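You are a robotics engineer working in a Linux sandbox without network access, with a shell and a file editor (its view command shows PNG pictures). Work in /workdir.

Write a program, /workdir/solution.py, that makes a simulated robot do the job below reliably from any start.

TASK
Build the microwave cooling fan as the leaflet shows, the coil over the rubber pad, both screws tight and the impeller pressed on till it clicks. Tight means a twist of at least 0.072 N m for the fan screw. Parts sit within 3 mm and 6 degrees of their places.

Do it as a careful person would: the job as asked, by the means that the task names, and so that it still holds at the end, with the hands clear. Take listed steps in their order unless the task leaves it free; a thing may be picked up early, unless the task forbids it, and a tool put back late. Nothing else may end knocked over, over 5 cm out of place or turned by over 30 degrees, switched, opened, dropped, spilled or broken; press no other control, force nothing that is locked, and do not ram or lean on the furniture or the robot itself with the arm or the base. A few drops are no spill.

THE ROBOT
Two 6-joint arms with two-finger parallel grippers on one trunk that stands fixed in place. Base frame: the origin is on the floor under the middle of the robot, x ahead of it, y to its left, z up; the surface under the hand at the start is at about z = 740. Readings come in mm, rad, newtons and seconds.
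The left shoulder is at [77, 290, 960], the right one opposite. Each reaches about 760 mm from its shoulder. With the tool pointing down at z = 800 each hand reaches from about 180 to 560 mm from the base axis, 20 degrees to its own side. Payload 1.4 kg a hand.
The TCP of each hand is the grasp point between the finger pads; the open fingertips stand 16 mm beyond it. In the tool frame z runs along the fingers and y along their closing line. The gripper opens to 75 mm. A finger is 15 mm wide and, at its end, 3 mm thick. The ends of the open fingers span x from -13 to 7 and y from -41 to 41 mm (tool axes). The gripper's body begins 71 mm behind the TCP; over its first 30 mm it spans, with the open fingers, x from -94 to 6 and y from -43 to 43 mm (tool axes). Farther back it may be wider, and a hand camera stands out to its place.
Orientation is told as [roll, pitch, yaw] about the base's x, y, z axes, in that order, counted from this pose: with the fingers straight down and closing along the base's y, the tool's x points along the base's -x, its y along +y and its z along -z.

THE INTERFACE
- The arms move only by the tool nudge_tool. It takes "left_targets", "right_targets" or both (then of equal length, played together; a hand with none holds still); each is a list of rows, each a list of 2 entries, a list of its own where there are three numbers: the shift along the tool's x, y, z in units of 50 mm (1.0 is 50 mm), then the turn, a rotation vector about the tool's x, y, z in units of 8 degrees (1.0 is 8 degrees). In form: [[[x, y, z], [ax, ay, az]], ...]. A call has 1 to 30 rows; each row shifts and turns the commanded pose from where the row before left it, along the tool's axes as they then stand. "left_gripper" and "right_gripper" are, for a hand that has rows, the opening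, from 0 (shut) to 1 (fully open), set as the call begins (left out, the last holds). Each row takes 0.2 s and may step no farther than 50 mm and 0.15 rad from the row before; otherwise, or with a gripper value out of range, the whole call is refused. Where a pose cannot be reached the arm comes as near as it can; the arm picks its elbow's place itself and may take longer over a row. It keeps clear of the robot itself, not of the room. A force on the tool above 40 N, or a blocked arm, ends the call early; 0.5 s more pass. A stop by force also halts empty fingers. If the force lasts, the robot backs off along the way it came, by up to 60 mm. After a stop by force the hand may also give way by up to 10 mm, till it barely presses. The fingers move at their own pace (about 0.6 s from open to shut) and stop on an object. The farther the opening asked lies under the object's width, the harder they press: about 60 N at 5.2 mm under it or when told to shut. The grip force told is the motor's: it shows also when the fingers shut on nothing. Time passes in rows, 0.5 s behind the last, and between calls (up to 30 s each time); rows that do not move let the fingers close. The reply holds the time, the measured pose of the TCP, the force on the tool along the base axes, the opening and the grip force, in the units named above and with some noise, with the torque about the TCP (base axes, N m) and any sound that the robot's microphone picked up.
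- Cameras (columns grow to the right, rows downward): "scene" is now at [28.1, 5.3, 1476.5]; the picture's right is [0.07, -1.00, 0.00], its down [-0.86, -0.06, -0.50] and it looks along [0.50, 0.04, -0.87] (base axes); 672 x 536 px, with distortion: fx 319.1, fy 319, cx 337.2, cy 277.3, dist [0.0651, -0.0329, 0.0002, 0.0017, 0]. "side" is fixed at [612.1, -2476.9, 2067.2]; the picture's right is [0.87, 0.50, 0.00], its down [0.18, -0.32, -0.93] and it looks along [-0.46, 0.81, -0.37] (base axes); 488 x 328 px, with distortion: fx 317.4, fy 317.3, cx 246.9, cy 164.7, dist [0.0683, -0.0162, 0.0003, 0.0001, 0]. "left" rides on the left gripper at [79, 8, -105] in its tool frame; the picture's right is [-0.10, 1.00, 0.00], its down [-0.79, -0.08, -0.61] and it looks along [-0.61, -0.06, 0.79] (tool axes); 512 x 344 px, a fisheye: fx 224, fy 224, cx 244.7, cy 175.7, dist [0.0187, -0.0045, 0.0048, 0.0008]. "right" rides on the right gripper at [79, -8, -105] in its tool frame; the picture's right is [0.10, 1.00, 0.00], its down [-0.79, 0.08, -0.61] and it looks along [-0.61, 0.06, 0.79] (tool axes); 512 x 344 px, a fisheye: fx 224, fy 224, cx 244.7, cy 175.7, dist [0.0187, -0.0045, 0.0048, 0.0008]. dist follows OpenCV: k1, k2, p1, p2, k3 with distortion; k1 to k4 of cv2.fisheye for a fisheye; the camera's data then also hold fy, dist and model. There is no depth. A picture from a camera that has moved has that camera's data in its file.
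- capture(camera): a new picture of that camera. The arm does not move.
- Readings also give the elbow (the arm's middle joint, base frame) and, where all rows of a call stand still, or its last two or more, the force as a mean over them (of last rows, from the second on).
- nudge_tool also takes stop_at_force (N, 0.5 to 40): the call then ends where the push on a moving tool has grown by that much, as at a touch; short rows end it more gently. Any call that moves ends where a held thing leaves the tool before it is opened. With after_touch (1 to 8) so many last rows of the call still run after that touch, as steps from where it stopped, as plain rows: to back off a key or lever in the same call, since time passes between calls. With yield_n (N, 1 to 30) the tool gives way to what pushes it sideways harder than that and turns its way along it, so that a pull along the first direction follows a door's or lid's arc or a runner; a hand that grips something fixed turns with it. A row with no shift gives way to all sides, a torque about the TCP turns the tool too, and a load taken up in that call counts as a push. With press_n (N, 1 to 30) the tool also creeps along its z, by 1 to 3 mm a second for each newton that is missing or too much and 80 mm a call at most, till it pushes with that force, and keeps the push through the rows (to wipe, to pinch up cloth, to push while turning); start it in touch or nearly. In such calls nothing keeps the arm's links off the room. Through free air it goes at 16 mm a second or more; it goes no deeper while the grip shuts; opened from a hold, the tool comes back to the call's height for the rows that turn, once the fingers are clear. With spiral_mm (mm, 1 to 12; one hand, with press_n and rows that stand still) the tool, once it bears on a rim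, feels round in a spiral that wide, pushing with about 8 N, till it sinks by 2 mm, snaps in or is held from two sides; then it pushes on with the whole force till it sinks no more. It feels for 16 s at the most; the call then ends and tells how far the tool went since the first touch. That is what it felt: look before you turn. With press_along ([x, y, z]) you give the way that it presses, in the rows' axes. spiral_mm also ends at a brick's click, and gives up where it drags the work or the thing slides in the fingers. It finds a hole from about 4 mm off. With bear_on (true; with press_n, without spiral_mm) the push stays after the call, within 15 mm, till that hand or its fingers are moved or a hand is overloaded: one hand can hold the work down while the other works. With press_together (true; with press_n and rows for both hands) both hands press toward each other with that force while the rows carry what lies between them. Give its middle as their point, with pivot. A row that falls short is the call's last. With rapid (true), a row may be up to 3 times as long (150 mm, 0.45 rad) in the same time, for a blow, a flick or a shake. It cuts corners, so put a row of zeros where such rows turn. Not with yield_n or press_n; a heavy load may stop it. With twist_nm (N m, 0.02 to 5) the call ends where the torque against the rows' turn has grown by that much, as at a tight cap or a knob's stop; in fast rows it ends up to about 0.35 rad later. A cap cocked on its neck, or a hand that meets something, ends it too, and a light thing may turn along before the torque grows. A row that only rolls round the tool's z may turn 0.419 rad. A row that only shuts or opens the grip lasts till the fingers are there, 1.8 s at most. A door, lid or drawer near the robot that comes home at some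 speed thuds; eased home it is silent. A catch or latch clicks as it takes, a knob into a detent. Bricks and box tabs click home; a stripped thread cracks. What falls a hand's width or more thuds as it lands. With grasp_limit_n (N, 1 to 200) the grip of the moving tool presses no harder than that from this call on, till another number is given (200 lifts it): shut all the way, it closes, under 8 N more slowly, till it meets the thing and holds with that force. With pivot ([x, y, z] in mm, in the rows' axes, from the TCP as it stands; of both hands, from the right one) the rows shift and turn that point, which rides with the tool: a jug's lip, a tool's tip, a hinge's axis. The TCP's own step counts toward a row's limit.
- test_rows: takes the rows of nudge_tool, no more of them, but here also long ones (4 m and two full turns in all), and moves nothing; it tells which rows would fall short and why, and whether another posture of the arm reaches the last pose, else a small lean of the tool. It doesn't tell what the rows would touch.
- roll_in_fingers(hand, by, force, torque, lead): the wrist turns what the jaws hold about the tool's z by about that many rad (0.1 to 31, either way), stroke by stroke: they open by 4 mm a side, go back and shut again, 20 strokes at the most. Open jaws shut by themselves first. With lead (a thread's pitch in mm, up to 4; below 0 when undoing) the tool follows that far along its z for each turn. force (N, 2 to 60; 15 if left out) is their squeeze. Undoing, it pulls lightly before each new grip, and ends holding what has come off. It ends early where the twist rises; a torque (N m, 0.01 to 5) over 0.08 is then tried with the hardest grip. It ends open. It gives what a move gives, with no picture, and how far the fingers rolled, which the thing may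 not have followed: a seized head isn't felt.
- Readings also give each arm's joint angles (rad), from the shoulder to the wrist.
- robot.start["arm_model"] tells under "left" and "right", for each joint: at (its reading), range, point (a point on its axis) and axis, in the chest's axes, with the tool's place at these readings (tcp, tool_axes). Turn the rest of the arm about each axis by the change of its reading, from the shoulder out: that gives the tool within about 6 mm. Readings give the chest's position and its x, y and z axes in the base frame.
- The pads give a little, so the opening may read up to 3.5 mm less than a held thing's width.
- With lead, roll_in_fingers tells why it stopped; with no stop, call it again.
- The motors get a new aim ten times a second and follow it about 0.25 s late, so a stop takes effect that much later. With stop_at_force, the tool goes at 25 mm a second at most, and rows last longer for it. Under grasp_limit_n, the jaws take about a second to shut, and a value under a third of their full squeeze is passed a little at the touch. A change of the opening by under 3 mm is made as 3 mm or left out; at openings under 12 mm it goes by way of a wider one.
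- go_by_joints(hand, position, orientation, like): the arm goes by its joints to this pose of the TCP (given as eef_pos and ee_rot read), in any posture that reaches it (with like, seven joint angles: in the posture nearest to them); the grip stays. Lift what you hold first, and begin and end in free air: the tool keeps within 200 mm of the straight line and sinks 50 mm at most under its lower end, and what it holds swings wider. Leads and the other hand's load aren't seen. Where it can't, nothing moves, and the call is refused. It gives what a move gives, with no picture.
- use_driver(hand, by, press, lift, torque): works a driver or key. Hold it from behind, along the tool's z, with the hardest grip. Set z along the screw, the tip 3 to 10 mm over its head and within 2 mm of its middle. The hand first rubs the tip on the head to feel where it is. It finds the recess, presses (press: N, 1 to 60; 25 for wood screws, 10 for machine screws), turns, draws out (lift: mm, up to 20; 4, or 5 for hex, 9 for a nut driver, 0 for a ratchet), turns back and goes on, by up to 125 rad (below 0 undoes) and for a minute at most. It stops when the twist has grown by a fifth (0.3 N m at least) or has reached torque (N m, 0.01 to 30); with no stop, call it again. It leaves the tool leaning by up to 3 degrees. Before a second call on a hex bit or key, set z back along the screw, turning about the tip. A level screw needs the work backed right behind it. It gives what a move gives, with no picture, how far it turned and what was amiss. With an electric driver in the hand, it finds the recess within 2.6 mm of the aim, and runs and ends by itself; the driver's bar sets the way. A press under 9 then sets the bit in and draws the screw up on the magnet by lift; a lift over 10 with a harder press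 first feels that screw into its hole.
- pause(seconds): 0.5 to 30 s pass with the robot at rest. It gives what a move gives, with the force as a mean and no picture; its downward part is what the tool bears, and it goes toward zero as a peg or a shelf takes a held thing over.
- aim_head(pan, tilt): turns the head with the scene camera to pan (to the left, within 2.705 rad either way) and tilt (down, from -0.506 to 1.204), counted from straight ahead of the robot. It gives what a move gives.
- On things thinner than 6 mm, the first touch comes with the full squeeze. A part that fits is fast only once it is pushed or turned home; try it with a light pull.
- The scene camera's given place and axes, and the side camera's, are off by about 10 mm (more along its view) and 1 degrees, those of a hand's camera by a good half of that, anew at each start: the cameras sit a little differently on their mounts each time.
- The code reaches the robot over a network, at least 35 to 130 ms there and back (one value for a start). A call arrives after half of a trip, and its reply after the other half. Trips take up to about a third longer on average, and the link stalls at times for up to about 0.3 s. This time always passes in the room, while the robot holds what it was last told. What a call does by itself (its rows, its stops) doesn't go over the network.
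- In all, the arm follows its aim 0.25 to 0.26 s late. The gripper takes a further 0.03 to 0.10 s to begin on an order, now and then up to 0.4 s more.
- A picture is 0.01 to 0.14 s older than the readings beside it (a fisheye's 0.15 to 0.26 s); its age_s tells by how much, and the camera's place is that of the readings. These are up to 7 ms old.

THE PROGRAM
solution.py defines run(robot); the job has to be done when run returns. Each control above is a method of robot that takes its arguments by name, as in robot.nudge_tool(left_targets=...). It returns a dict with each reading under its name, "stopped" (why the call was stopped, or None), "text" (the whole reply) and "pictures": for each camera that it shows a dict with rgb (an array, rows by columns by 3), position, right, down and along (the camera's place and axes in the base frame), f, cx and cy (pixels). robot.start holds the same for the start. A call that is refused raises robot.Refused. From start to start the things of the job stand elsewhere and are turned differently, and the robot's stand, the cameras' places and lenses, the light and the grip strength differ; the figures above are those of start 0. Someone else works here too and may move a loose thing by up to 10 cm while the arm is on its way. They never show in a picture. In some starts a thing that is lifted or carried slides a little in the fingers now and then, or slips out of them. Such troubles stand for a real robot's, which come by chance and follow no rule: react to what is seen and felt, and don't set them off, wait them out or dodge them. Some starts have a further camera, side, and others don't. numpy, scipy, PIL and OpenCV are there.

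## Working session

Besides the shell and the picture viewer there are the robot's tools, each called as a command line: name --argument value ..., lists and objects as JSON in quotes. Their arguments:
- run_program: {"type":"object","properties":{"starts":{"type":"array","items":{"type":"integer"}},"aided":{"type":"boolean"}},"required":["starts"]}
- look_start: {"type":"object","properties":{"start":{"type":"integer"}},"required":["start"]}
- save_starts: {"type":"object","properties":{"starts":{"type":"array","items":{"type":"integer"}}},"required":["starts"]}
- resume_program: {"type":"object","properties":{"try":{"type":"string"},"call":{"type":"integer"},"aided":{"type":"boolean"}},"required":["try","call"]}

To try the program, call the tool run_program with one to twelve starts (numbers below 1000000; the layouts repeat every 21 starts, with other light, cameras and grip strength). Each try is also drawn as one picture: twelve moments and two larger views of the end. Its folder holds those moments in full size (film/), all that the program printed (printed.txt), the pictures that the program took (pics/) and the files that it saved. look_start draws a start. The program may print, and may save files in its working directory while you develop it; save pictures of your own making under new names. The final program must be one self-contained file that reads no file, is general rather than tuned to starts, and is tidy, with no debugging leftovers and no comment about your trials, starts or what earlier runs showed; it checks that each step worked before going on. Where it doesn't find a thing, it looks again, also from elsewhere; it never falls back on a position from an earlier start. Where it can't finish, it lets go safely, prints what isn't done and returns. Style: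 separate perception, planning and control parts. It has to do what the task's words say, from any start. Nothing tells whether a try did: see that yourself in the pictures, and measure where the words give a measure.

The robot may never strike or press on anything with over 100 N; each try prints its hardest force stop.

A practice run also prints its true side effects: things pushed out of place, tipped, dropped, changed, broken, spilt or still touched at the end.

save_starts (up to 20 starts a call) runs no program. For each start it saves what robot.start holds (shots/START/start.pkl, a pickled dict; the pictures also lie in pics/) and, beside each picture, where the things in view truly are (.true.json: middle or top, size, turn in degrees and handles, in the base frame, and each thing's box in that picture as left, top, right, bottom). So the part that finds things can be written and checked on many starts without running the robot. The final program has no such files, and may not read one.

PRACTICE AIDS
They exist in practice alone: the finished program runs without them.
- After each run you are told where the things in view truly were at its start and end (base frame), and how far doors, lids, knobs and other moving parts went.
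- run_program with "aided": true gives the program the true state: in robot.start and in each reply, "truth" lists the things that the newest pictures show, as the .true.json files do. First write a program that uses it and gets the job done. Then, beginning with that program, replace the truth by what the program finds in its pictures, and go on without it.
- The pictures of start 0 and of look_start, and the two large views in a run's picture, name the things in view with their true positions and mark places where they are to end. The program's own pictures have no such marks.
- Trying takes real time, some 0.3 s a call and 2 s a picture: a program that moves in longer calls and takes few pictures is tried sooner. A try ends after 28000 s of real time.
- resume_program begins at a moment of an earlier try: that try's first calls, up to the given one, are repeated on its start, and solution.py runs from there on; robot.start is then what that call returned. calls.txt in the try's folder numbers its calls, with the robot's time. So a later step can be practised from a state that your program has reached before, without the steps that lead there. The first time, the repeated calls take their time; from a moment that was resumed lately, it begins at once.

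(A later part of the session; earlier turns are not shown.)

```bash
cd /workdir && cat src/55_swing.py src/60_arm.py
```

```text
# ======================================================================
# Planning: turning a screw with the wrist
# ======================================================================

SCREW_PAD = np.array([2.5, 0.0, 14.0])
SCREW_OPENING = 15.5


@dataclass
class Swing:
    """A posture round a screw, and the range of the last joint over which the wrist alone can turn it."""

    arm: object
    joints: np.ndarray
    rolls: np.ndarray
    cost: float


def wrist_path(arm, joints, axis, rolls):
    """Postures that differ in the wrist alone, one for each roll, and keep the pads on a vertical axis."""
    path = np.tile(joints, (len(rolls), 1))
    path[:, 5] = rolls
    for _ in range(5):
        pads = apply(arm.calibration.tool(path), SCREW_PAD)
        effects = arm.calibration.jacobian(path, pads)[:, :2, 3:5]
        path[:, 3:5] += np.linalg.solve(effects, (axis - pads)[:, :2, None])[..., 0]
    return path


def plan_swing(arm, foot, obstacles, relief):
    """The best strokes round a screw that stands on this spot, among these points of the assembly; or None."""
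    outward = foot - arm.kinematics.root
    facing = turn(2, np.arctan2(outward[1], outward[0]))
    upright = turn(1, -np.arctan2(Kinematics.HAND[0] + SCREW_PAD[0], Kinematics.HAND[2] + SCREW_PAD[2])) @ TOOL_DOWN
    rolls, swings = np.arange(-2.0, 2.05, 0.1), []
    for forward, sideways in itertools.product(np.arange(-0.12, 0.45, 0.06), (-0.08, 0, 0.08)):
        tool = shift(*foot + 3 * UP) @ facing @ turn(1, -forward) @ turn(0, sideways) @ upright @ shift(*-SCREW_PAD)
        joints, margin = arm.calibration.joints(tool)
        if min(margin, arm.calibration.joints(moved(tool, 18 * UP))[1]) < 0.025:
            continue
        path = wrist_path(arm, joints, foot, rolls)
        tools = arm.calibration.tool(path)
        lowest = Hand.lowest(tools, SCREW_OPENING)
        highest = apply(tools, [(SCREW_PAD[0], y, Hand.TIP + Hand.SKIN) for y in (-4.3, 4.3)])[..., 2].max(-1)
        tools[:, 2, 3] += foot[2] - lowest
        room = Hand.shape(SCREW_OPENING).distance(apply(inverse(tools), obstacles)).min(-1)
        usable = (room > 0.3) & (arm.kinematics.margin(path) > 0.02) & (relief.grade(moved(tools, 35 * UP), SCREW_OPENING) > 0)
        stretch = 4 * max(1 - arm.kinematics.bend(joints) / 0.95, 0)
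        shunned = np.zeros(len(path)) + 0.3 * mishap_cost(arm, path)
        for first, last in itertools.combinations(range(len(rolls)), 2):
            window = slice(first, last + 1)
            if 5 <= last - first <= 18 and usable[window].all():
                cover = SCREW_HEAD - highest[window].max() + lowest[window].min()
                cost = (15 / (last - first) + 0.8 * max(3.2 - cover, 0) ** 2 + stretch ** 2
                        + 0.25 * max(2.5 - room[window].min(), 0) ** 2 + shunned[window].max())
                swings.append(Swing(arm, path[(first + last) // 2], rolls[window], cost))
                swings[-1].info=(forward,sideways,cover,room[window].min(),arm.kinematics.bend(joints)) #DBG
    return cheapest(swings)


def plan_screwing(arms, bench, slot):
    """The best way to turn a screw that stands in its place in the assembly, or None."""
    others = [thing for thing, its_slot in zip(bench.assembly[1:], bench.built) if its_slot != slot]
    foot = apply(bench.base.frame, np.r_[slot.frame[:2, 3], BRIDGE_TOP])
    points = np.vstack([apply(thing.frame, thing.part.shape.skin) for thing in others])
    obstacles = points[points[:, 2] > foot[2] + 1.5][::3]
    return cheapest(plan_swing(arm, foot, obstacles, bench.relief()) for arm in arms)

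# ======================================================================
# Control: the arm
# ======================================================================

class Slack:
    """Learns how far each joint's command has to lead the joint: friction, sag and the load's weight."""

    STIFFNESS = np.array([80.0, 80.0, 80.0, 10.0, 10.0, 10.0])
    NOISE = np.array([2.5, 4.0, 5.0, 4.0, 2.0, 2.0]) * 1e-3

    def __init__(self, kinematics):
        self.kinematics = kinematics
        self.state = np.r_[0, -4, -2, 0, 0, 0, 10, 27, 18, 22, 20, 19, 0] * 1e-3
        self.covariance = np.diag(np.r_[1.5, 4, 4, 3, 2, 2, 1.5, 3, 3, 3, 2, 2, 0] ** 2 * 1e-6)
        self.rest = np.zeros(6)

    def _terms(self, q, sense):
        weight = 9.81e-3 * self.kinematics.jacobian(q)[2] / self.STIFFNESS
        friction = np.ones(6)
        friction[1] += 0.06 * (self.kinematics.gravity_torques(q)[1] - 8)
        return np.c_[np.eye(6), np.diag(sense * friction), weight]

    def lead(self, q, sense=0.0):
        return self._terms(q, sense) @ self.state + self.rest * (1 - np.abs(sense))

    def friction(self, q):
        return (self.lead(q, np.ones(6)) - self.lead(q, -np.ones(6))) / 2

    def learn_creep(self, creep):
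        """The big joints were to stand still, but have crept this far."""
        self.rest[:3] = np.clip(self.rest[:3] - creep[:3], -0.016, 0.016)

    def learn(self, q, sense, lead):
        terms = self._terms(q, sense)[sense != 0]
        if len(terms):
            self.covariance[:6, :6] += np.diag((0.15 * self.NOISE) ** 2)
            spread = terms @ self.covariance @ terms.T + np.diag(self.NOISE[sense != 0] ** 2)
            bound = 2.5 * np.sqrt(np.diag(spread))
            gain = self.covariance @ terms.T @ np.linalg.inv(spread)
            self.state = self.state + gain @ np.clip(lead[sense != 0] - terms @ self.state, -bound, bound)
            self.covariance = self.covariance - gain @ terms @ self.covariance

    def carry(self, mass):
        self.state[12] = mass
        self.covariance[12] = self.covariance[:, 12] = 0
        self.covariance[12, 12] = (0.3 * mass) ** 2


class Arm:
    """Moves one hand along paths of true poses."""

    ROW_MM, ROW_RAD, MOST_ROWS = 50.0, np.radians(8), 30
    LONGEST_MM, LONGEST_RAD = 48.0, 0.145
    SMALLEST_MOVE, MOST_STRAIN = 0.002, 0.14
    TRIM_NOISE = np.array([0, 0, 0, 4.0, 1.8, 3.0]) * 1e-3
    LASH = np.array([1.5, 0.01, 0.01, 0.5, 0.8, 0.7]) * 1e-3
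    WIND_UP = np.array([0.15, 0.05, 0.06, 0.06, 0.08, 0.07])

    def __init__(self, robot, side):
        self.robot, self.side = robot, side
        self.kinematics = Kinematics(side, robot.start)
        self.slack = Slack(self.kinematics)
        self.trim_lead, self.trims = np.array([0, 0, 0, 2.5, -1.3, -5.0]) * 1e-3, np.zeros(6)
        self.in_step = False
        self.heard = ""
        self.load = None
        self.anchor = None
        self.mishaps = []
        self.aim = self._pose_in(robot.start)
        self.motors, self.sense = self.kinematics.solve(self.aim), np.zeros(6)
        self._read(robot.start)
        view = robot.start["pictures"][side]
        axes = Rotation.from_matrix(np.array([view["right"], view["down"], view["along"]]).T).as_matrix()
        self.calibration = Calibration(self.kinematics, inverse(self.aim) @ pose(axes, view["position"]))

    @property
    def tool(self):
        return self.calibration.tool(self.joints)

    @property
    def lowest(self):
        """The height of the fingertips."""
        return Hand.lowest(self.tool, self.opening)

    @property
    def has_heard_click(self):
        return "snap" in self.heard or "click" in self.heard

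    def _pose_in(self, reply):
        axes = Rotation.from_euler("xyz", reply[self.side + "_ee_rot"]).as_matrix()
        return pose(axes, reply[self.side + "_eef_pos"]) @ TOOL_DOWN

    def _read(self, reply):
        self.reply = reply
        self.opening = reply[self.side + "_gripper_width"]
        self.squeeze = reply[self.side + "_gripper_force"] #DBG
        self.moment = reply[self.side + "_moment"][2]
        angles = self.kinematics.own_angles(np.array(reply[self.side + "_joint angles"])[Kinematics.REAL_JOINTS])
        motors = self.kinematics.refine(angles, self._pose_in(reply))
        self.sense = np.clip(self.sense + (motors - self.motors) / self.LASH, -1, 1)
        self.motors = motors
        strain = np.clip(self.kinematics.solve(self.aim) - motors, -0.08, 0.08)
        self.joints = motors - self.LASH * self.sense - self.WIND_UP * strain
        if self.anchor is not None:
            self.slack.rest[:3] = np.clip(self.anchor - self.joints[:3], -0.03, 0.03)

    @contextlib.contextmanager
    def anchored(self):
        """Keeps the command of the big joints where they are now, however they creep while the wrist works."""
        rest, self.anchor = self.slack.rest.copy(), self.joints[:3].copy()
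        try:
            yield
        finally:
            self.slack.rest, self.anchor = rest, None

    def photograph(self):
        return Picture(self.robot.capture(camera=self.side)["pictures"][self.side], self)

    def rows(self, aims, stretch):
        rows = []
        for aim in aims:
            twist = to_twist(inverse(self.aim) @ aim)
            count = int(max(norm(twist[:3]) / self.LONGEST_MM, norm(twist[3:]) / self.LONGEST_RAD) / stretch) + 1
            for stop in [blend(self.aim, aim, (i + 1) / count) for i in range(count)]:
                twist = to_twist(inverse(self.aim) @ stop)
                rows.append([(twist[:3] / self.ROW_MM).tolist(), (twist[3:] / self.ROW_RAD).tolist()])
                self.aim = stop
        return rows

    def command(self, joint_rows, opening=None, **options):
        """Sends joint commands, one for each row."""
        rows = self.rows(self.kinematics.forward(self.kinematics.within_limits(np.array(joint_rows))),
                         3 if options.get("rapid") else 1)
        if opening is not None:
            options[self.side + "_gripper"] = float(np.clip(opening / Hand.FULL_OPENING, 0, 1))
        for first in range(0, len(rows), self.MOST_ROWS):
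            reply = self.robot.nudge_tool(**{self.side + "_targets": rows[first:first + self.MOST_ROWS]}, **options)
            self.heard += reply["text"]
            stopped = str(reply["stopped"] or "")
            if stopped:
                self.aim = self._pose_in(reply)
            self.in_step &= not stopped and "out of reach" not in reply["text"]
            self._read(reply)
            if "left the tool" in stopped or self.load and self.opening < self.load.least_opening:
                raise Slipped(f"the {self.side} hand has lost its hold")
            if stopped:
                raise Stopped(f"the {self.side} arm was stopped: {stopped}")

    def resynchronise(self):
        """Gives an absolute command, so that the commanded pose is known. The hand must be in free air."""
        if not self.in_step:
            aim = self.kinematics.forward(self.joints)
            angles = Rotation.from_matrix((aim @ TOOL_DOWN)[:3, :3]).as_euler("xyz")
            try:
                reply = self.robot.go_by_joints(hand=self.side, position=aim[:3, 3].tolist(), orientation=angles.tolist())
            except self.robot.Refused:
                return
            self.aim, self.in_step = aim, True
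            self._read(reply)

    def _timed(self, path, speed):
        """Joint positions along a path, one for each row, slower toward both its ends."""
        tools = self.kinematics.forward(path)
        turns = norm(rotation_vector(tools[:-1, :3, :3].swapaxes(1, 2) @ tools[1:, :3, :3]))
        along = np.r_[0, np.cumsum(np.maximum(norm(np.diff(tools[:, :3, 3], axis=0)), 330 * turns))]
        marks = np.linspace(0, along[-1], 200)
        speeds = np.minimum(speed, np.minimum(45 + 3.5 * marks, 18 + 4 * marks[::-1]))
        times = np.r_[0, np.cumsum(np.diff(marks) / speeds[1:])]
        stops = np.interp(np.linspace(0, times[-1], 2 + int(times[-1] / 0.2))[1:], times, marks)
        return np.stack([np.interp(stops, along, angles) for angles in path.T], -1)

    def follow(self, path, speed=225.0, press=0.0, free=True, wait=0, **options):
        """Follows a path of joint angles, leading each joint by its friction.

        The hand first waits for some rows, and at the end the shoulder pushes on downward by press (mm).
        """
        reached, sense, travelled = self.joints, np.zeros(6), np.zeros(6)
        commands = []
        for q in self._timed(np.vstack([reached, path]), speed):
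            way = np.where(np.abs(q - reached) > self.SMALLEST_MOVE, np.sign(q - reached), sense)
            step = np.where(way * (q - reached) > 0, q - reached, 0)
            reached, travelled, sense = reached + step, np.where(way == sense, travelled, 0) + step, way
            commands.append(reached + self.slack.lead(q, sense))
        first = np.sign(np.round((commands[0] - self.joints - self.slack.lead(self.joints)) / 0.01))
        start = [self.joints + self.slack.lead(self.joints, share * first) for share in [0.0] * wait + [0.7]]
        end = [commands[-1], commands[-1], reached + self.slack.lead(reached)]
        if press:
            end = [commands[-1], commands[-1] + self._lowering(press / 2)] + [self._pressing(reached, press)] * 2
        self.command(start + commands + end, **options)
        if free and not press and self.kinematics.bend(reached) > 0.45:
            self.slack.learn(reached, sense * (np.abs(travelled) > 0.012), commands[-1] - self.joints)

    def line_to(self, goal, start=None):
        start = self.tool if start is None else start
        path = straight(self.calibration, start, goal)
        if path is None:
            ends, margins = self.calibration.joints(np.array([start, goal]))
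            if margins[1] < 0.005:
                raise Failed(f"the {self.side} arm does not reach there")
            return joint_line(*ends)
        return path

    def glide(self, *goals, speed=120.0, **options):
        """Goes in straight lines through these poses."""
        self.follow(np.vstack([self.line_to(goal, start) for start, goal in zip((None, *goals), goals)]), speed, **options)

    def land(self, *goals, speed=80.0, tolerance=3.5):
        """Glides, and comes anew from a little higher while it ends too far off."""
        target = apply(goals[-1], Hand.PAD)
        for attempt in range(3):
            self.glide(*goals, speed=speed)
            error = apply(self.tool, Hand.PAD) - target
            say('     land', now(), error, 'bend %.2f'%self.kinematics.bend(self.joints)) #DBG
            if norm(error) < tolerance + 1.5 * attempt:
                return
            self.rise(10 - min(error[2], 5))
            goals = [moved(goals[-1], -0.6 * np.clip(error, -5, 5))]

    def sweep(self, path, opening=None, press=0.0, hasty=False):
        """Sets the fingers, then turns the wrist quickly along a path. The shoulder may press down meanwhile."""
        stops = np.vstack([self.joints, path[(len(path) - 1) % 3::3]])
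        senses = np.clip(np.diff(stops, axis=0) * (0, 0, 0, 1, 1, 1) / self.SMALLEST_MOVE, -1, 1) + SHOULDER * bool(press)
        rows = [q + self.slack.lead(q, sense) + self._lowering(press) for q, sense in zip(stops[1:], senses)]
        start = np.r_[path[0, :3], self.joints[3:]]
        waiting = [start + self.slack.lead(start)] * (0 if opening is None else 1 if hasty else 3)
        self.command(waiting + rows + rows[-1:] * (not hasty), opening, rapid=True)

    def grip(self, opening, **options):
        """Shuts or opens the fingers, the arm's command staying as it is."""
        self.command([self.kinematics.solve(self.aim)], opening, **options)

    def take(self, load):
        self.load = load
        self.slack.carry(load.part.mass)

    def release(self, opening):
        self.load = None
        self.ease()
        self.slack.carry(0.0)
        self.grip(min(opening, Hand.FULL_OPENING), grasp_limit_n=200)

    def rise(self, height, speed=120.0):
        """Goes straight up, or by the shoulder where that is out of reach."""
        path = straight(self.calibration, self.tool, raised(self.calibration, self.tool, height))
        self.follow(joint_line(self.joints, self.joints - self._lowering(height)) if path is None else path, speed, free=False)

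    def _lowering(self, depth):
        """The turn of the shoulder that lowers the hand by this much."""
        return SHOULDER * depth / -self.kinematics.jacobian(self.joints)[2, 1]

    def _yielding(self, q, force):
        """How far the joints give under a force that the fingertips exert."""
        return self.kinematics.jacobian(q, apply(self.kinematics.forward(q), Hand.PAD))[:3].T @ force * 1e-3 / Slack.STIFFNESS

    def _pressing(self, q, depth):
        """The command that presses down by the shoulder while friction keeps the other joints still."""
        lowering = self._lowering(depth)
        braced = self._yielding(q, -UP)
        bound = 0.6 * self.slack.friction(q)
        return q + self.slack.lead(q, SHOULDER) + lowering + np.clip(braced * lowering[1] / braced[1], -bound, bound) * (1 - SHOULDER)

    def _lowered_to(self, point, height):
        """The joint angles at which the shoulder alone has brought a point of the hand to this height."""
        q = self.joints
        for _ in range(3):
            place = apply(self.calibration.tool(q), point)
            q = q + SHOULDER * (height - place[2]) / self.calibration.jacobian(q, place)[2, 1]
        return q

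    def hover_for(self, goal, gap):
        """The pose from which the shoulder alone lowers the hand to the goal."""
        q, _ = self.calibration.joints(goal)
        return self.calibration.tool(q + SHOULDER * gap / self.kinematics.jacobian(q)[2, 1])

    def trim(self, goal, point, tolerance, span=0.0, tries=3, level=False):
        """Corrects with the wrist where a point of the hand will come down, or where it is if it stays level.

        The span (mm) weighs the hand's turn. Returns how far (mm) it still misses.
        """
        target = apply(goal, point)
        weights = np.array([1, 1, 0, 9, 9, span])
        for attempt in range(tries + 1):
            q = self.joints if level else self._lowered_to(point, target[2])
            tool = self.calibration.tool(q)
            error = weights * np.r_[target - apply(tool, point), rotation_vector(goal[:3, :3] @ tool[:3, :3].T)]
            miss = norm(error[[0, 1, 5]])
            if miss < tolerance * (1 + 0.25 * attempt) or attempt == tries:
                return miss
            effects = self.calibration.jacobian(q, target)
            effects = weights[:, None] * (effects - (not level) * np.outer(effects[:, 1], effects[2] / effects[2, 1]))
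            steps = [np.linalg.solve(e.T @ e + np.diag([1, 1, 1, 1, 1, 60.0]), e.T @ error)
                     for e in (effects * np.r_[0, 0, 0, used] for used in itertools.product((0, 1), repeat=3))]
            self._step_wrist(min(steps[1:], key=lambda step: norm(error - effects @ step) ** 2 + 60 * step[5] ** 2
                                 + (norm(effects.T) ** 2) @ (self.TRIM_NOISE * (step != 0)) ** 2))

    def _step_wrist(self, step):
        """Lands wrist joints finely: each backs off, and then comes to its goal from the same side as ever."""
        q, motors, used = self.joints, self.motors, 1.0 * (step != 0)
        back = q + step - 0.018 * used + self.slack.lead(q, -used)
        stroke = q + step + self.slack.lead(q, used) + self.trim_lead * used
        self.command([back] * (2 if np.abs(step).max() < 0.03 else 3) + [stroke] * 3 + [q + step + self.slack.lead(q)])
        say('     wrist', now(), self.side, (step*1e3).round()[3:], 'short', ((q+step-self.joints)*used*1e3).round(1)[3:], 'lead', ((self.trim_lead+self.slack.lead(q,used))*1e3).round()[3:], 'creep', ((self.motors-motors)*1e3).round(1)[:3], 'rest', (self.slack.rest*1e3).round()[:3]) #DBG
        if self.anchor is None:
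            self.slack.learn_creep(self.motors - motors)
        self.trims += used
        self.trim_lead += used * np.clip(q + step - self.joints, -0.012, 0.012) / np.clip(self.trims + 0.5, 1, 4)

    def dip(self, point, height, press, opening=None):
        """Lowers a point of the hand to this height by the shoulder alone, and presses on by some mm."""
        q, end = self.joints, self._pressing(self._lowered_to(point, height), press)
        start = q + self.slack.lead(q, SHOULDER)
        self.command([start + share * (end - start) for share in (0.15, 0.45, 0.75, 1, 1)], opening)
        if self.anchor is not None:
            self.anchor[1], self.slack.rest[1] = self.joints[1], 0.0

    def rub(self, strength=3.0):
        """Keeps pressing while it pushes sideways all round, ever harder, till the part finds its guide."""
        pressing = self.kinematics.solve(self.aim)
        angles, forces = np.arange(14) * 1.87, np.linspace(1.2, strength, 14)
        self.command([pressing + self._yielding(self.joints, force * np.array([np.cos(a), np.sin(a), 0])) * (1, 0, 1, 1, 1, 6)
                      for a, force in zip(angles, forces)] + [pressing])

    def push(self, force, rows=5):
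        """Presses down with this force (N), aslant only as far as the wrist would be overstrained otherwise."""
        q, start = self.joints, self.kinematics.solve(self.aim)
        yielding, sideways = self._yielding(q, -force * UP), np.array([self._yielding(q, way) for way in np.eye(3)[:2]]).T
        excess = (yielding - np.clip(yielding, -self.MOST_STRAIN, self.MOST_STRAIN))[3:5]
        yielding -= sideways @ np.linalg.lstsq(sideways[3:5], excess, rcond=0.2)[0]
        end = q + self.slack.lead(q, np.clip(yielding / self.slack.friction(q), -1, 1) * (SHOULDER + 0.5 * (1 - SHOULDER))) + yielding
        self.command(np.linspace(start, end, rows + 1)[1:])

    def ease(self, rows=2):
        """Takes the strain off the arm where it is."""
        self.command(np.linspace(self.kinematics.solve(self.aim), self.joints + self.slack.lead(self.joints), rows + 1)[1:])
```

```bash
cd /workdir && cat src/70_scout.py src/80_handle.py
```

```text
# ======================================================================
# Control: moving about and looking round
# ======================================================================

class Crew:
    """The two arms at the bench. One works while the other waits at its side."""

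    # Poses of the left hand (x, y, yaw, pitch), high and near the robot; the right hand's are mirrored.
    WAITING = (255, 470, 0.5, 0.0)
    FIRST_VIEWS = ((300, 400, 0, -0.55), (320, 270, -0.5, -0.35), (290, 240, 0, 0.1), (330, 110, 0, -0.55),
                   (300, 40, -0.9, 0), (275, 300, 0, -0.1), WAITING)
    HEIGHT = 950.0

    def __init__(self, robot):
        self.arms = [Arm(robot, side) for side in SIDES]
        self.bench = Bench()
        self.pictures = []
        self.working = None

    def posture(self, arm, x, y, yaw, pitch):
        side = np.sign(arm.kinematics.root[1])
        return arm.calibration.joints(tool_pose((x, side * y, self.HEIGHT), side * yaw, pitch))[0]

    def travel(self, arm, joints, opening=None):
        """Brings an arm to a posture, over all that stands on the bench."""
        if self.working not in (None, arm):
            self.withdraw()
        self.working = arm
        arm.resynchronise()
        widest = max(opening or 0, arm.opening)
        arm.follow(plan_transit(arm.calibration, self.bench.relief(), arm.joints, joints, widest, arm.load), opening=opening)

    def approach(self, arm, tool, opening=None):
        joints, margin = arm.calibration.joints(tool)
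        if margin < 0.01:
            raise Failed(f"the {arm.side} arm does not reach there")
        self.travel(arm, joints, opening)

    def withdraw(self):
        if self.working:
            self.travel(self.working, self.posture(self.working, *self.WAITING))
            self.working = None

    def view(self, arm, target, distance, earlier=()):
        """A picture of a place, in a list; the list is empty if this arm cannot look there."""
        postures = np.array([picture.joints for picture in earlier if picture.arm is arm])
        joints = plan_view(arm, target, self.bench.relief(), distance, postures)
        if joints is None:
            return []
        self.travel(arm, joints, None if arm.load else Hand.FULL_OPENING)
        return [arm.photograph()]

    def views(self, target, distances):
        """Pictures of a place from several sides, by the working arm unless it is loaded or does not reach."""
        pictures = []
        for arm in sorted(self.arms, key=lambda arm: (arm.load is not None, arm is not self.working)):
            for distance in distances[len(pictures):]:
                pictures += self.view(arm, target, distance, pictures)
        return pictures

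    def wake(self):
        """Brings both arms to their sides, and finds how their cameras sit."""
        for arm in self.arms:
            arm.resynchronise()
            arm.follow(joint_line(arm.joints, self.posture(arm, *self.WAITING)), opening=Hand.FULL_OPENING)
            wide = arm.photograph()
            arm.grip(35)
            arm.calibration.find_mount([wide, arm.photograph()])

    def glance(self):
        """Finds the base and the leaflet from near the robot, before any hand goes out over the bench."""
        for arm in self.arms:
            pictures = []
            for view in self.FIRST_VIEWS:
                arm.follow(joint_line(arm.joints, self.posture(arm, *view)), opening=Hand.FULL_OPENING)
                pictures.append(arm.photograph())
            arm.calibration.find_tint(pictures)
            self.pictures += pictures
        calibrate(self.bench.find_base(self.pictures))
        self.bench.refine(self.pictures, 16)
        self.bench.clutter, self.bench.bare = map_clutter(self.pictures, self.bench.things)
        self.bench.clutter[self.bench.clutter > TABLE_Z + 25] += 55

    def tour(self):
        """Looks at the base from many postures, which calibrates the arms, and over the whole bench."""
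        for arm in self.arms:
            pictures = []
            for distance in (290, 330, 270, 310):
                pictures += self.view(arm, self.bench.base.middle, distance, pictures)
            self.pictures += pictures
            self.bench.refine(self.pictures, 8)
            for _ in range(3):
                self.pictures += self.view(arm, least_seen(arm, self.bench, self.pictures), 290)
        self.bench.refine(self.pictures, 8)
        self.bench.survey(self.pictures)
        self.bench.refine(self.pictures, 2)
        self.bench.clutter, self.bench.bare = map_clutter(self.pictures, self.bench.things)

    def seek(self, part, near=None):
        """Looks for a missing part: round a place, then in the first pictures, then afresh all over the bench."""
        bench, wanted = self.bench, self.bench.missing(part)
        misleading = [thing for thing in bench.vacated if thing.part is part and bench.times_vacated(thing) > 1]
        if near is not None:
            bench.find(part, self.views(np.r_[near[:2], TABLE_Z], (280, 250)), Chart.around(near, 140), ignored=misleading)
        if bench.missing(part) == wanted:
            bench.find(part, self.pictures, ignored=bench.vacated)
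        if bench.missing(part) == wanted:
            pictures = []
            for arm in sorted(self.arms, key=lambda arm: arm is not self.working):
                for _ in range(5):
                    pictures += self.view(arm, least_seen(arm, bench, pictures), 270)
            bench.find(part, pictures, ignored=misleading)
            if misleading and bench.missing(part) == wanted:
                bench.find(part, pictures)

    def seek_base(self):
        """Makes sure of the base's place, and looks for it anew if it has been moved."""
        pictures = self.views(self.bench.base.middle, (300, 330, 280))
        if all(self.bench.sight_base(picture) is None for picture in pictures):
            self.bench.find_base(pictures)

    def confirm_built(self, slot):
        """Makes sure that a part is in its slot, looking from other sides where it does not show."""
        bench = self.bench
        shown = [bench.shows_built(self.working.photograph(), slot)]
        if not any(shown):
            shown += [bench.shows_built(picture, slot) for picture in self.views((bench.base.frame @ slot.frame)[:3, 3], (230, 260))]
        if not any(shown) and shown.count(False) > 1:
            raise Failed(f"the {bench.built.pop(slot).part.name} is not in its place")


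# ======================================================================
# Control: handling the parts
# ======================================================================

SOFT_SQUEEZE = 10.0
GAP = 5.0


def hover(crew, grasp):
    """Brings the fingers over a thing. Returns whether it lies as planned for."""
    arm, thing, planned = grasp.arm, grasp.thing, grasp.thing.frame
    crew.approach(arm, raised(arm.calibration, grasp.tool, PICK_HOVER), grasp.opening)
    if not crew.bench.follow(thing, arm.photograph(), (9, 24)):
        raise Gone(thing)
    change = to_twist(inverse(planned) @ thing.frame)
    return norm(change[3:]) < 0.2 and norm(change[:3]) < 13


def drag(grasp, goal):
    """Sets the shut fingers down behind a thing, and pulls it along the table to the goal."""
    arm, thing, tip = grasp.arm, grasp.thing, Hand.TIP * UP
    pull = (goal - thing.frame)[:3, 3] * (1, 1, 0)
    arm.land(arm.hover_for(grasp.tool, 14), tolerance=5)
    arm.dip(tip, apply(grasp.tool, tip)[2], 6.0)
    arm.ease()
    arm.glide(moved(arm.tool, pull), speed=40, free=False)
    thing.frame = moved(thing.frame, 0.9 * pull)
    arm.ease()
    arm.rise(PICK_HOVER)


def pick(bench, grasp, tolerance):
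    """Takes up the thing under the fingers, once they stand this near (mm) to the planned grip."""
    arm, thing = grasp.arm, grasp.thing
    for attempt in range(3):
        in_hand = close_in(bench, grasp, felt=attempt > 0 and grasp.on_table)
        error = apply(in_hand, grasp.grip.point) - apply(grasp.in_hand, grasp.grip.point)
        say('   ', now(), 'in hand error', error) #DBG
        if norm(error * (1, 0.6, 0.6)) < tolerance + 0.8 * attempt:
            break
        arm.rise(16)
    else:
        raise Failed(f"the fingers do not come down round the {thing.part.name}")
    arm.grip(0, grasp_limit_n=SOFT_SQUEEZE if thing.part.soft else 200)
    load = Load(thing.part, grasp.grip, grasp.grip.squared(in_hand), thing.frame)
    say('   ', now(), 'closed %.1f %.1f N'%(arm.opening, arm.squeeze), load.in_hand[:3,3]) #DBG
    if not load.least_opening < arm.opening < grasp.grip.width + 1.5 + 12 * bool(grasp.askew):
        raise Failed(f"the fingers did not get hold of the {thing.part.name}")
    bench.remove(thing)
    arm.take(load)
    arm.rise(PICK_HOVER - 6)
    say('   ', now(), 'lifted %.1f %.1f N'%(arm.opening, arm.squeeze), screws(arm.robot, 752)) #DBG
    if thing.part is SCREW:
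        load.settle_screw(arm.photograph())


def close_in(bench, grasp, felt):
    """Brings the open fingers down round a thing. Returns its pose in the tool's frame.

    Once the table has been felt beside the thing, a picture from above would add nothing.
    """
    arm, thing = grasp.arm, grasp.thing
    arm.land(arm.hover_for(grasp.tool, GAP * grasp.on_table))
    if not felt:
        bench.follow(thing, arm.photograph())
    if arm.trim(grasp.tool, Hand.PAD, 1.0, level=not grasp.on_table) > 4 or not grasp.on_table:
        return inverse(arm.tool) @ thing.frame
    arm.dip(Hand.PAD, apply(grasp.tool, Hand.PAD)[2], 9.0)
    picture = arm.photograph()
    above = arm.lowest - Hand.lowest(grasp.tool, arm.opening)
    say('   ', now(), 'contact above %.1f'%above) #DBG
    if abs(above) < 6:
        lesson = np.clip(0.65 * above, -2, 2)
        thing.frame = moved(along_ray(thing.frame, picture.camera[:3, 3], above), -lesson * UP)
        arm.calibration.lower(lesson)
    bench.follow(thing, picture)
    return inverse(arm.tool) @ thing.frame


def set_down(crew, arm, frame):
    """Puts the load on the table in this pose."""
    load = arm.load
    crew.approach(arm, moved(frame @ inverse(load.in_hand), PLACE_HOVER * UP))
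    load.resight(arm.photograph())
    arm.glide(moved(frame @ inverse(load.in_hand), 1.0 * UP), speed=60, press=6.0)
    thing = load.at(arm.tool)
    thing.frame = moved(frame, (thing.frame - frame)[:3, 3] * (1, 1, 0))
    arm.release(arm.opening + 18)
    crew.bench.loose.append(thing)
    arm.rise(PICK_HOVER)


class Fitting:
    """Brings the load of an arm onto its guide, and down to its seat."""

    PRESS = 13.0
    # A picture tells distance poorly, so later tries aim this far beyond the guide or short of it.
    PROBES = (0.0, 0.0, 1.3, -1.3, 2.4, -2.4, 0.0)

    def __init__(self, crew, arm, slot, goal):
        self.crew, self.bench, self.arm, self.slot, self.load = crew, crew.bench, arm, slot, arm.load
        self.base = self.bench.base.frame
        self.turned = (inverse(self.base) @ goal)[:3, :3]
        self.stage = slot

    def tool_for(self, point):
        """The hand's pose that has the part's origin at this point of the base's frame."""
        return self.base @ pose(self.turned, point) @ inverse(self.load.in_hand)

    @property
    def place(self):
        """Where the part's origin is in the base's frame."""
        return (inverse(self.base) @ self.arm.tool @ self.load.in_hand)[:3, 3]

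    @property
    def depth(self):
        return self.stage.entry - self.place[2]

    @property
    def aside(self):
        """How far the part is off its guide's axis."""
        return (self.place - self.bench.entry(self.stage)) * (1, 1, 0)

    def look(self, first=False):
        picture = self.arm.photograph()
        self.load.resight(picture)
        held = self.load.at(picture.tool)
        self.base = self.bench.sight_base(picture, held, None if first else self.base)
        if self.base is None:
            raise Gone(self.bench.base)
        for thing in self.bench.built.values():
            if thing.part is self.stage.guide:
                self.bench.sight_built(picture, self.base, thing, held)
        say('   ', now(), 'look: off entry', self.place-self.bench.entry(self.stage), 'turn', (rotation_vector((inverse(self.base)@held.frame)[:3,:3]@self.turned.T)*1e3).round(), 'open %.1f'%self.arm.opening, screws(self.arm.robot)) #DBG
        return picture

    def line_of_sight(self, picture):
        """From the camera to the part, in the base's frame."""
        return unit(self.place - apply(inverse(self.base), picture.camera[:3, 3]))

    def come_over(self):
        """Brings the part over the assembly."""
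        self.crew.approach(self.arm, self.tool_for(self.bench.entry(self.slot) * (1, 1, 0) + (self.bench.top + PLACE_HOVER) * UP))
        self.look(first=True)

    def line_up(self, probe):
        """Brings the part just over its guide, as exactly as may be. Returns the hand's pose when the two meet."""
        arm = self.arm
        for attempt in range(3):
            if attempt:
                arm.rise(10)
            entry = self.bench.entry(self.stage)
            over = [self.tool_for(entry * (1, 1, 0) + (self.place[2] - 10) * UP)] * bool(self.depth < -32)
            arm.land(*over, arm.hover_for(self.tool_for(entry), GAP), speed=60)
            beyond = unit(self.line_of_sight(self.look()) * (1, 1, 0))
            goal = self.tool_for(self.bench.entry(self.stage) + probe * beyond)
            miss = arm.trim(goal, self.load.in_hand[:3, 3], 0.35, span=POST_X * self.slot.part.keyed)
            say('   ', now(), 'trim miss %.2f probe %.1f'%(miss, probe)) #DBG
            if miss < 1.5:
                break
        return goal

    def touch_down(self, goal, sunk):
        """Lowers the part onto its guide, and rubs it about unless it sinks this deep."""
        arm, origin = self.arm, self.load.in_hand[:3, 3]
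        arm.dip(origin, apply(goal, origin)[2], self.PRESS)
        say('   ', now(), 'dip depth %.1f'%self.depth, self.aside[:2]) #DBG
        if self.depth < sunk:
            arm.rub()
            say('   ', now(), 'rub depth %.1f'%self.depth, self.aside[:2]) #DBG
        if 1.5 < self.depth < sunk:
            arm.dip(origin, apply(arm.tool, origin)[2], self.PRESS)
            arm.rub()
            say('   ', now(), 'rub again depth %.1f'%self.depth, self.aside[:2]) #DBG

    def learn_from_touch(self, picture):
        """The part rests on its guide, so an error in height tells that it is nearer or farther than thought."""
        ray = self.line_of_sight(picture)
        rise = min(self.depth, self.depth / 2) * ray[2] ** 2 / (ray[2] ** 2 + 0.12)
        most = 1.2 * abs(ray[2]) / max(norm(ray[:2]), 0.1)
        held = along_ray(self.load.at(self.arm.tool).frame, picture.camera[:3, 3], np.clip(rise, -most, most))
        self.load.in_hand = inverse(self.arm.tool) @ held

    def engage(self, stage):
        """Feels for a guide, again and again till the part sinks onto it."""
        self.stage, part, (resting, sunk) = stage, stage.part, stage.depths
        for probe in self.PROBES:
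            self.touch_down(self.line_up(probe), sunk)
            picture = self.look()
            if self.depth > sunk and part is SCREW and not self.load.tip_is_hidden(picture):
                raise Failed("the screw has passed beside its hole")
            if self.depth > sunk and norm(self.aside) < (3.5 if part.soft else 5.5) and (part is not IMPELLER or self.press_home()):
                return
            if abs(self.depth) < resting:
                self.learn_from_touch(picture)
            elif self.depth > 0 and sunk > 4.7:
                sunk -= 0.6
            self.arm.rise(13 + max(self.depth, 0))
        raise Failed(f"the {part.name} does not go onto the {stage.guide.name}")

    def press_home(self):
        """Pushes ever harder while the part stays on its guide. Returns whether it has clicked."""
        arm, start = self.arm, self.aside
        arm.heard = ""
        with contextlib.suppress(Stopped):
            for force in (10, 17, 21, 24, 27, 30):
                arm.push(force)
                say('   ', now(), 'push', force, self.place-self.slot.frame[:3,3], (rotation_vector((inverse(self.base)@self.load.at(arm.tool).frame)[:3,:3]@self.turned.T)*1e3).round(), arm.reply[arm.side+'_ft_force']) #DBG
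                if arm.has_heard_click or norm(self.aside - start) > 7 or self.place[2] < self.slot.seat - 12:
                    break
        arm.ease(5)
        return arm.has_heard_click

    def seat(self):
        """Slides the part down its guide, shaking it free where it sticks. Returns whether it is home or will drop there."""
        arm, slot = self.arm, self.slot
        if slot.part in (SCREW, IMPELLER):
            return True
        arm.glide(self.tool_for(slot.frame[:3, 3] + self.aside - np.clip(self.aside, -1, 1) + UP), speed=50, press=7.0)
        for attempt in range(4):
            say('   ', now(), 'seat', self.place-slot.frame[:3,3], arm.reply[arm.side+'_ft_force']) #DBG
            if self.place[2] < slot.seat + (2.0 if slot.part is BLUE_BRIDGE else 4.0):
                return True
            arm.rub(3.0 + attempt)
            arm.push(6.0 if slot.part is BLUE_BRIDGE else 6.0 + 3 * attempt)
        arm.ease()
        self.look()
        return self.place[2] < slot.seat + (10.0 if slot.part in (GROMMET, SPACER, COLLAR) else 3.3)

    def let_go(self):
        arm, slot = self.arm, self.slot
        say('   ', now(), 'let go at', self.place-slot.frame[:3,3]) #DBG
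        self.bench.built[slot] = Thing(slot.part, slot.frame @ pose(self.turned if slot.part is IMPELLER else None))
        arm.release(self.load.grip.width + RELEASE_ROOM)
        arm.rise(max(TABLE_Z + self.bench.top + 12 - arm.lowest, 25))

    def run(self):
        """A part that leaves the fingers when it is on its guide may have dropped home, which a look will tell."""
        slot = self.slot
        self.come_over()
        try:
            for stage in filter(None, (slot, slot.then)):
                self.engage(stage)
            if not self.seat():
                raise Failed(f"the {slot.part.name} does not go home")
        except Slipped:
            say('   ', now(), 'SLIPPED ON GUIDE', self.place) #DBG
            if self.place[2] > slot.entry or slot.part is IMPELLER and not self.arm.has_heard_click:
                raise
        self.let_go()
        self.crew.confirm_built(slot)
```

```bash
cd /workdir && cat src/45_bench.py
```

```text
# ======================================================================
# Perception: what stands where
# ======================================================================

class Bench:
    """What is known of the bench: the base with what is built on it, the loose parts and all else."""

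    SEARCH_ORDER = (STATOR, IMPELLER, BLUE_BRIDGE, ROTOR, FLAT_BRIDGE, COLLAR, SPACER, GROMMET, SCREW)
    LANDMARKS = (BLUE_BRIDGE, FLAT_BRIDGE, COLLAR, SPACER, GROMMET)
    LEAST_SCORE, GOOD_FIT = 0.1, 0.58

    def __init__(self):
        self.base = None
        self.built = {}
        self.loose = []
        self.vacated = []
        self.clutter = np.zeros(BENCH.size, np.float32)
        self.bare = np.zeros(BENCH.size, bool)

    @property
    def assembly(self):
        return [self.base] + [Thing(thing.part, self.base.frame @ thing.frame) for thing in self.built.values()]

    @property
    def things(self):
        return self.assembly + self.loose

    @property
    def top(self):
        """How high the assembly stands over the table."""
        return max(apply(thing.frame, thing.part.shape.points)[:, 2].max() for thing in self.assembly) - TABLE_Z

    def relief(self, without=None, lenient=False):
        """What the hands must clear. Lenient: whatever unknown lies close round the thing left out is taken as low."""
        clutter = self.clutter.copy()
        if lenient:
            clutter[(norm(BENCH.centres() - without.middle[:2]) < without.radius + 25) & (clutter < TABLE_Z + 33)] = 0
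        return Relief([thing for thing in self.things if thing is not without], clutter, without)

    def foreseen(self, part):
        """The bench as it will be when the last part of this kind is due."""
        due = max(index for index, slot in enumerate(LEAFLET) if slot.part is part)
        later = copy.copy(self)
        later.built = {slot: Thing(slot.part, slot.frame) for slot in LEAFLET[:due]}
        later.loose = [thing for thing in self.loose if any(slot.part is thing.part for slot in LEAFLET[due:])]
        return later

    def entry(self, slot):
        """Where a part's origin meets its guide as that truly stands, in the base's frame."""
        point = apply(slot.frame, (slot.entry - slot.seat) * UP)
        for its_slot, thing in self.built.items():
            if thing.part is slot.guide:
                return apply(thing.frame @ inverse(its_slot.frame), point)
        return point

    def missing(self, part):
        """How many parts of this kind are neither built in nor known on the bench."""
        return sum(slot.part is part for slot in LEAFLET) - sum(thing.part is part for thing in self.things)

    def times_vacated(self, thing):
        """How often a part of this kind has been taken from this place, or sought there in vain."""
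        return sum(gone.part is thing.part and norm(gone.middle - thing.middle) < 15 for gone in self.vacated)

    def sight(self, picture, thing, held=None):
        """A thing in a picture, with the hand and whatever else may hide it."""
        camera = picture.camera
        screens = [(Hand.shape(round(picture.opening)), picture.tool)]
        way = thing.middle - camera[:3, 3]
        for other in self.things + [held] * (held is not None):
            offset = other.middle - camera[:3, 3]
            aside = norm(offset - way * np.clip(offset @ way / (way @ way), 0, 1))
            if aside < thing.radius + other.radius and (other.part is not thing.part or norm(offset - way) > 8):
                screens.append((other.part.shape, other.frame))
        return Sight(picture, thing.part.shape, camera, screens)

    def best_sights(self, pictures, thing, count):
        """The sights that show most of a thing, and from nearest."""
        distances = [norm(picture.camera[:3, 3] - thing.middle) for picture in pictures]
        sights = [(self.sight(picture, thing), d) for picture, d in zip(pictures, distances) if d < 560]
        shown = np.array([len(sight.edges(thing.frame)[0]) for sight, _ in sights])
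        merits = shown / np.array([d for _, d in sights]) ** 2
        return [sights[i][0] for i in np.argsort(-merits)[:count] if shown[i] > max(0.5 * shown.max(), 12)]

    def scout_base(self, sight):
        """Fits the base to one picture, however far off the arm's calibration may be."""
        near = Chart.around(self.base.middle, 145)
        frame = search(BASE, BASE.rest, [sight.picture], [sight.picture.clear], near, 1, np.arange(0, np.pi, 0.1))[0][1]
        way = unit(frame[:3, 3] - sight.camera[:3, 3])
        steps = np.vstack([lattice(2.5, 8, 8, 0) + depth * way for depth in (-20, 0, 20)])
        return max((locate([sight], frame @ turn(2, flip), steps, spread(10, 0.06), turn(2, [-0.05, 0, 0.05]),
                           (6, 5, 4, 3, 2, 2, 1.5, 1.5)) for flip in (0, np.pi)), key=lambda fit: fit.quality)

    def base_sightings(self, fits):
        """Those fits of the base, each with its sight, that are good and agree with its heading."""
        return [Sighting(sight.picture, self.base, inverse(sight.camera) @ fit.frame, 1.5 * fit.covariance) for sight, fit in fits
                if fit.quality > self.GOOD_FIT and abs(wrap(heading(fit.frame) - heading(self.base.frame))) < 0.5]

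    def find_base(self, pictures):
        """Finds the base wherever it stands. Returns its sightings, by which the arms may be calibrated."""
        rough = search(BASE, BASE.rest, pictures, [p.clear for p in pictures], BENCH, 1, np.arange(0, np.pi, 0.3))[0][1]
        former, self.base = self.base, Thing(BASE, rough)
        fits = [(sight, self.scout_base(sight)) for sight in self.best_sights(pictures, self.base, 14)]
        best = max((fit for _, fit in fits if fit.quality > self.GOOD_FIT), key=lambda fit: fit.quality * np.sqrt(fit.count), default=None)
        if best is None:
            self.base = former
            raise Failed("the fan's base is not to be seen")
        self.base.frame = planar(*best.frame[:2, 3], heading(best.frame))
        return self.base_sightings(fits)

    def refine(self, pictures, reach):
        """Calibrates the arms by the base and by the small flat parts, each sought this far from its place."""
        fits = []
        for sight in self.best_sights(pictures, self.base, 24):
            fit = locate([sight], self.base.frame, lattice(2, reach, reach, 0), spread(8, 0.04), reaches=(5, 4, 3, 2, 1.5, 1.5))
            fits.append((sight, fit if fit.quality > self.GOOD_FIT or self.loose else self.scout_base(sight)))
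        sightings = self.base_sightings(fits)
        for thing in [thing for thing in self.loose if thing.part in self.LANDMARKS]:
            for sight in self.best_sights(pictures, thing, 7):
                fit = locate([sight], thing.frame, lattice(1.5, 5, 5, 0), spread((4, 4, 0.1), (1e-3, 1e-3, 0.05)))
                way = inverse(fit.frame) @ sight.camera[:, 3]
                covariance = spread(0.003 * norm(way), 1.0)
                covariance[:3, :3] += 0.01 * np.outer(way[:3], way[:3])
                if fit.quality > 0.5:
                    sightings.append(Sighting(sight.picture, thing, inverse(sight.camera) @ fit.frame, covariance))
        if sightings:
            calibrate(sightings)

    def find(self, part, pictures, chart=BENCH, rests=None, ignored=()):
        """Adds those of the missing parts of a kind that the pictures show."""
        masks = [picture.beside([*self.things, *ignored]) for picture in pictures]
        rated = []
        for rest in rests or [part.rest]:
            for score, frame in search(part, rest, pictures, masks, chart, self.missing(part) + 5):
                thing = Thing(part, frame)
                sights = self.best_sights(pictures, thing, 4) if score > self.LEAST_SCORE else []
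                if sights:
                    quality = self.settle(thing, sights)
                    rated.append((0.5 * score + quality - 0.02 * self.times_vacated(thing), thing))
                    DBG.append((part.name,score,quality,thing)) #DBG
        for merit, thing in sorted(rated, key=lambda pair: -pair[0]):
            if merit > 0.58 and self.missing(part) and all(norm(thing.middle - other.middle) > 9 for other in self.things):
                self.loose.append(thing)

    @staticmethod
    def settle(thing, sights):
        """Fits a thing that lies on the table to its sights. Returns how well they show it, each by itself."""
        if thing.part is SCREW:
            shines = sorted(locate_screw([sight], thing, 5)[1] for sight in sights)
            thing.frame = locate_screw(sights, thing, 6)[0]
            return 0.38 + 0.02 * min(shines[-2:][0] + 5, 0) - 0.006 * np.clip(gleam_around(sights, thing) + 27, -9, 30)
        tilt, swing = 0.12 if thing.part is STATOR else 1e-3, 4 / thing.radius * (thing.part.period > 0)
        turns = thing.swung(np.unique(np.array([-0.7, 0, 0.7]) * swing))
        doubt = spread((3, 3, 0.5 + 30 * tilt), (tilt, tilt, swing + 1e-3), thing.upright)
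        steps = lattice(2, 8, 8, 4) + 2 * UP if thing.part is STATOR else lattice(1.5, 5, 5, 0)
        thing.frame = locate(sights, thing.frame, steps, doubt, turns, (4, 3, 3, 2, 2, 1.5)).frame
        return np.mean([fit_pose([sight], thing.frame, spread(1.5, 1e-3), (3, 2, 1.5)).quality for sight in sights])

    def survey(self, pictures):
        """Finds the missing parts, and maps what else stands about."""
        for part in self.SEARCH_ORDER:
            if self.missing(part):
                self.find(part, pictures)
        self.clutter, self.bare = map_clutter(pictures, self.things)

    def remove(self, thing):
        """Notes that a loose thing is no longer where it was."""
        self.loose.remove(thing)
        self.vacated.append(Thing(thing.part, thing.frame))
        self.bare |= norm(BENCH.centres() - thing.middle[:2]) < thing.radius + 6

    def resight(self, thing, picture, reach):
        """A loose thing's pose by a close picture, sought this far from where it was; or None if it is not there."""
        sight, large = self.sight(picture, thing), thing.radius > 20
        if thing.part is SCREW:
            frame, shine = locate_screw([sight], thing, reach, HEADINGS if reach > 5 else np.arange(-2, 3) * 0.15)
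            seen('resight screw', sight, Fit(frame,0,shine/60,0), thing.frame) #DBG
            return frame if shine > 9 else None
        tilt = 0.05 if thing.part is STATOR else 0.012 if large else 1e-3
        swing = 0.1 * (thing.part.period > 0)
        doubt = spread((4, 4, 3 if large else 0.5), (tilt, tilt, swing + 1e-3), thing.upright)
        turns = thing.swung(np.unique(swing * lattice(0.5, reach / 8 + 0.5)))
        fit = locate([sight], thing.frame, lattice(1 + (reach > 12), reach, reach, 0), doubt, turns)
        seen('resight '+thing.part.name, sight, fit, thing.frame, 'colour %.2f'%colour_shown(sight, Thing(thing.part, fit.frame))) #DBG
        likeness = 0.2 if thing.part is FLAT_BRIDGE else colour_shown(sight, Thing(thing.part, fit.frame))
        if fit.quality < max(0.36 if large else 0.28, 0.57 - 0.6 * likeness):
            return None
        point = thing.part.grips[0].point
        sunk = (apply(thing.frame, point) - apply(fit.frame, point))[2]
        return along_ray(fit.frame, picture.camera[:3, 3], sunk * (thing.part is not STATOR), point)

    def follow(self, thing, picture, reaches=(4,)):
        """Betters a loose thing's pose, seeking it ever farther. Returns whether it is there."""
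        for reach in reaches:
            frame = self.resight(thing, picture, reach)
            if frame is not None:
                thing.frame = frame
                return True
        return False

    def sight_base(self, picture, held=None, last=None):
        """The base's pose as this picture shows it, with the arm's error at that posture; or None.

        Where the base is all but hidden, its last sighting holds.
        """
        sight = self.sight(picture, self.base, held)
        if last is not None and len(sight.edges(last)[0]) < 45:
            return last
        fit = locate([sight], self.base.frame, lattice(1.5, 6, 6, 0), spread(4, 0.02), reaches=(5, 4, 3, 2, 2, 1.5, 1.5))
        seen('base', sight, fit, self.base.frame) #DBG
        if fit.quality < 0.37 or fit.count < 35:
            return None
        self.base.frame = planar(*fit.frame[:2, 3], heading(fit.frame))
        return fit.frame

    def sight_built(self, picture, base, thing, held=None):
        """Follows a built part within its play. Returns whether its colour and its edges show."""
        frame = base @ thing.frame
        sight = self.sight(picture, Thing(thing.part, frame), held)
        play = spread((0.3, 0.3, 0.1), (1e-3, 1e-3, 1e-3 + 0.02 * thing.part.keyed))
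        fit = fit_pose([sight], frame, play, (3, 2, 2, 1.5, 1.5))
        colour = colour_shown(sight, Thing(thing.part, fit.frame))
        seen('built '+thing.part.name, sight, fit, frame, 'colour %.2f'%colour) #DBG
        if fit.quality > 0.5:
            thing.frame = inverse(base) @ fit.frame
        return bool(colour > (0.22 if thing.part is SCREW else 0.03) and colour + fit.quality > 0.5)

    def shows_built(self, picture, slot):
        """Whether a picture shows a part in its slot; None if it does not show the base."""
        base = self.sight_base(picture)
        return None if base is None else self.sight_built(picture, base, self.built[slot])


def colour_shown(sight, thing):
    """How much of a thing's visible skin has one of its colours."""
    picture, shape = sight.picture, thing.part.shape
    points = shape.skin[::1 + len(shape.skin) // 1500]
    points = points[~shape.hides(apply(inverse(thing.frame), sight.camera[:3, 3]), points, -1.1)]
    pixels = picture.project(apply(inverse(sight.camera) @ thing.frame, points))
    columns, rows = np.rint(pixels[picture.inside(pixels)]).astype(int).T
    shares = np.maximum.reduce([picture.share(patch.colour) for patch in thing.part.patches])[rows, columns]
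    clear = picture.clear[rows, columns]
    return (shares * clear / 255).sum() / (clear.sum() + 5)


@dataclass(eq=False)
class Load:
    """A part in a hand, with its pose in the tool's frame and the pose from which it was taken up."""

    part: Part
    grip: Grip
    in_hand: np.ndarray
    origin: np.ndarray

    @property
    def least_opening(self):
        """An opening under which the pads cannot be holding the part."""
        return max(1.8, 0.7 * self.grip.width - 4)

    def at(self, tool):
        return Thing(self.part, tool @ self.in_hand)

    @property
    def points(self):
        skin = self.part.shape.skin
        return apply(self.in_hand, skin[::1 + len(skin) // 400])

    def resight(self, picture):
        """Follows the part where it has slid or swung between the pads. Its distance is not taken from the picture."""
        camera, down = picture.arm.calibration.mount, unit(-picture.tool[2, :3] * (1, 0, 1))
        sight = Sight(picture, self.part.shape, camera, [(Hand.shape(round(picture.opening, 1)), np.eye(4))])
        pivot = pose(self.in_hand[:3, :3].T @ np.c_[np.cross((0, 1, 0), down), (0, 1, 0), down], self.grip.point)
        swing = 0.008 if self.part.shape.ball[1] < 11 else 0.04
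        doubt = spread((0.4, 0.2, 1.2), (0.008, swing, 0.008), pivot)
        ray = np.r_[unit(apply(inverse(self.in_hand), camera[:3, 3]) - self.grip.point), 0, 0, 0]
        loose = doubt + 4 * np.outer(ray, ray)
        swings = pivot @ turn(1, np.arange(-2, 3) * 1.7 * swing) @ inverse(pivot)
        fit = fit_pose([sight], self.in_hand, loose, (3, 2, 2, 1.5, 1.5))
        overhang = (-(self.points - apply(self.in_hand, self.grip.point)) @ down).max()
        slid = locate([sight], self.in_hand, np.arange(-2, overhang + 6)[:, None] * down, loose, swings)
        best = slid if slid.quality > max(fit.quality + 0.15, 0.5) else fit
        twist, weights = to_twist(inverse(self.in_hand) @ best.frame), np.linalg.solve(doubt, ray)
        before = self.in_hand #DBG
        self.in_hand = self.in_hand @ from_twist(twist - ray * (weights @ twist) / (weights @ ray))
        seen('held '+self.part.name, sight, replace(best,frame=self.in_hand), before, 'slid' if best is slid else '', self.in_hand[:3,3]) #DBG

    def tip_is_hidden(self, picture):
        """Whether the blue bridge shows in the place of a held screw's tip, which is then in the hole."""
        points = apply(inverse(picture.arm.calibration.mount) @ self.in_hand, np.arange(1.0, 3.6, 0.5)[:, None] * UP)
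        columns, rows = np.rint(picture.project(points)).astype(int).T
        say('    tip blue', picture.share(BLUE)[rows, columns]) #DBG
        return picture.share(BLUE)[rows, columns].mean() > 80

    def settle_screw(self, picture):
        """Finds how a screw has skewed as the pads took its head. The bare table must lie behind it."""
        tool, head = picture.tool, shift(*self.grip.point)
        across = unit(np.cross((0, 1, 0), self.in_hand[:3, 2]))
        axes = head @ pose(self.in_hand[:3, :3].T @ np.c_[across, np.cross(self.in_hand[:3, 2], across), self.in_hand[:3, 2]])
        leans, slides = lattice(0.04, 0.33, 0), lattice(0.4, 1.3, 0.5, 2.1)
        frames = [tool @ self.in_hand @ axes @ from_twist(np.r_[0, 0, 0, lean, 0]) @ inverse(axes) for lean in leans]
        penalties = (norm(leans / 0.15) ** 2)[:, None] + norm(slides / (0.8, 0.4, 1.2)) ** 2
        sight = Sight(picture, SCREW.shape, picture.camera)
        frame, shine = locate_steel([sight], frames, slides @ (tool @ self.in_hand @ axes)[:3, :3].T, 0.3 * penalties)
        seen('settled screw', sight, Fit(frame,0,shine/60,0), tool @ self.in_hand, 'lean', rotation_vector((inverse(tool@self.in_hand@axes)@frame@axes)[:3,:3])) #DBG
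        self.in_hand = inverse(tool) @ frame
```

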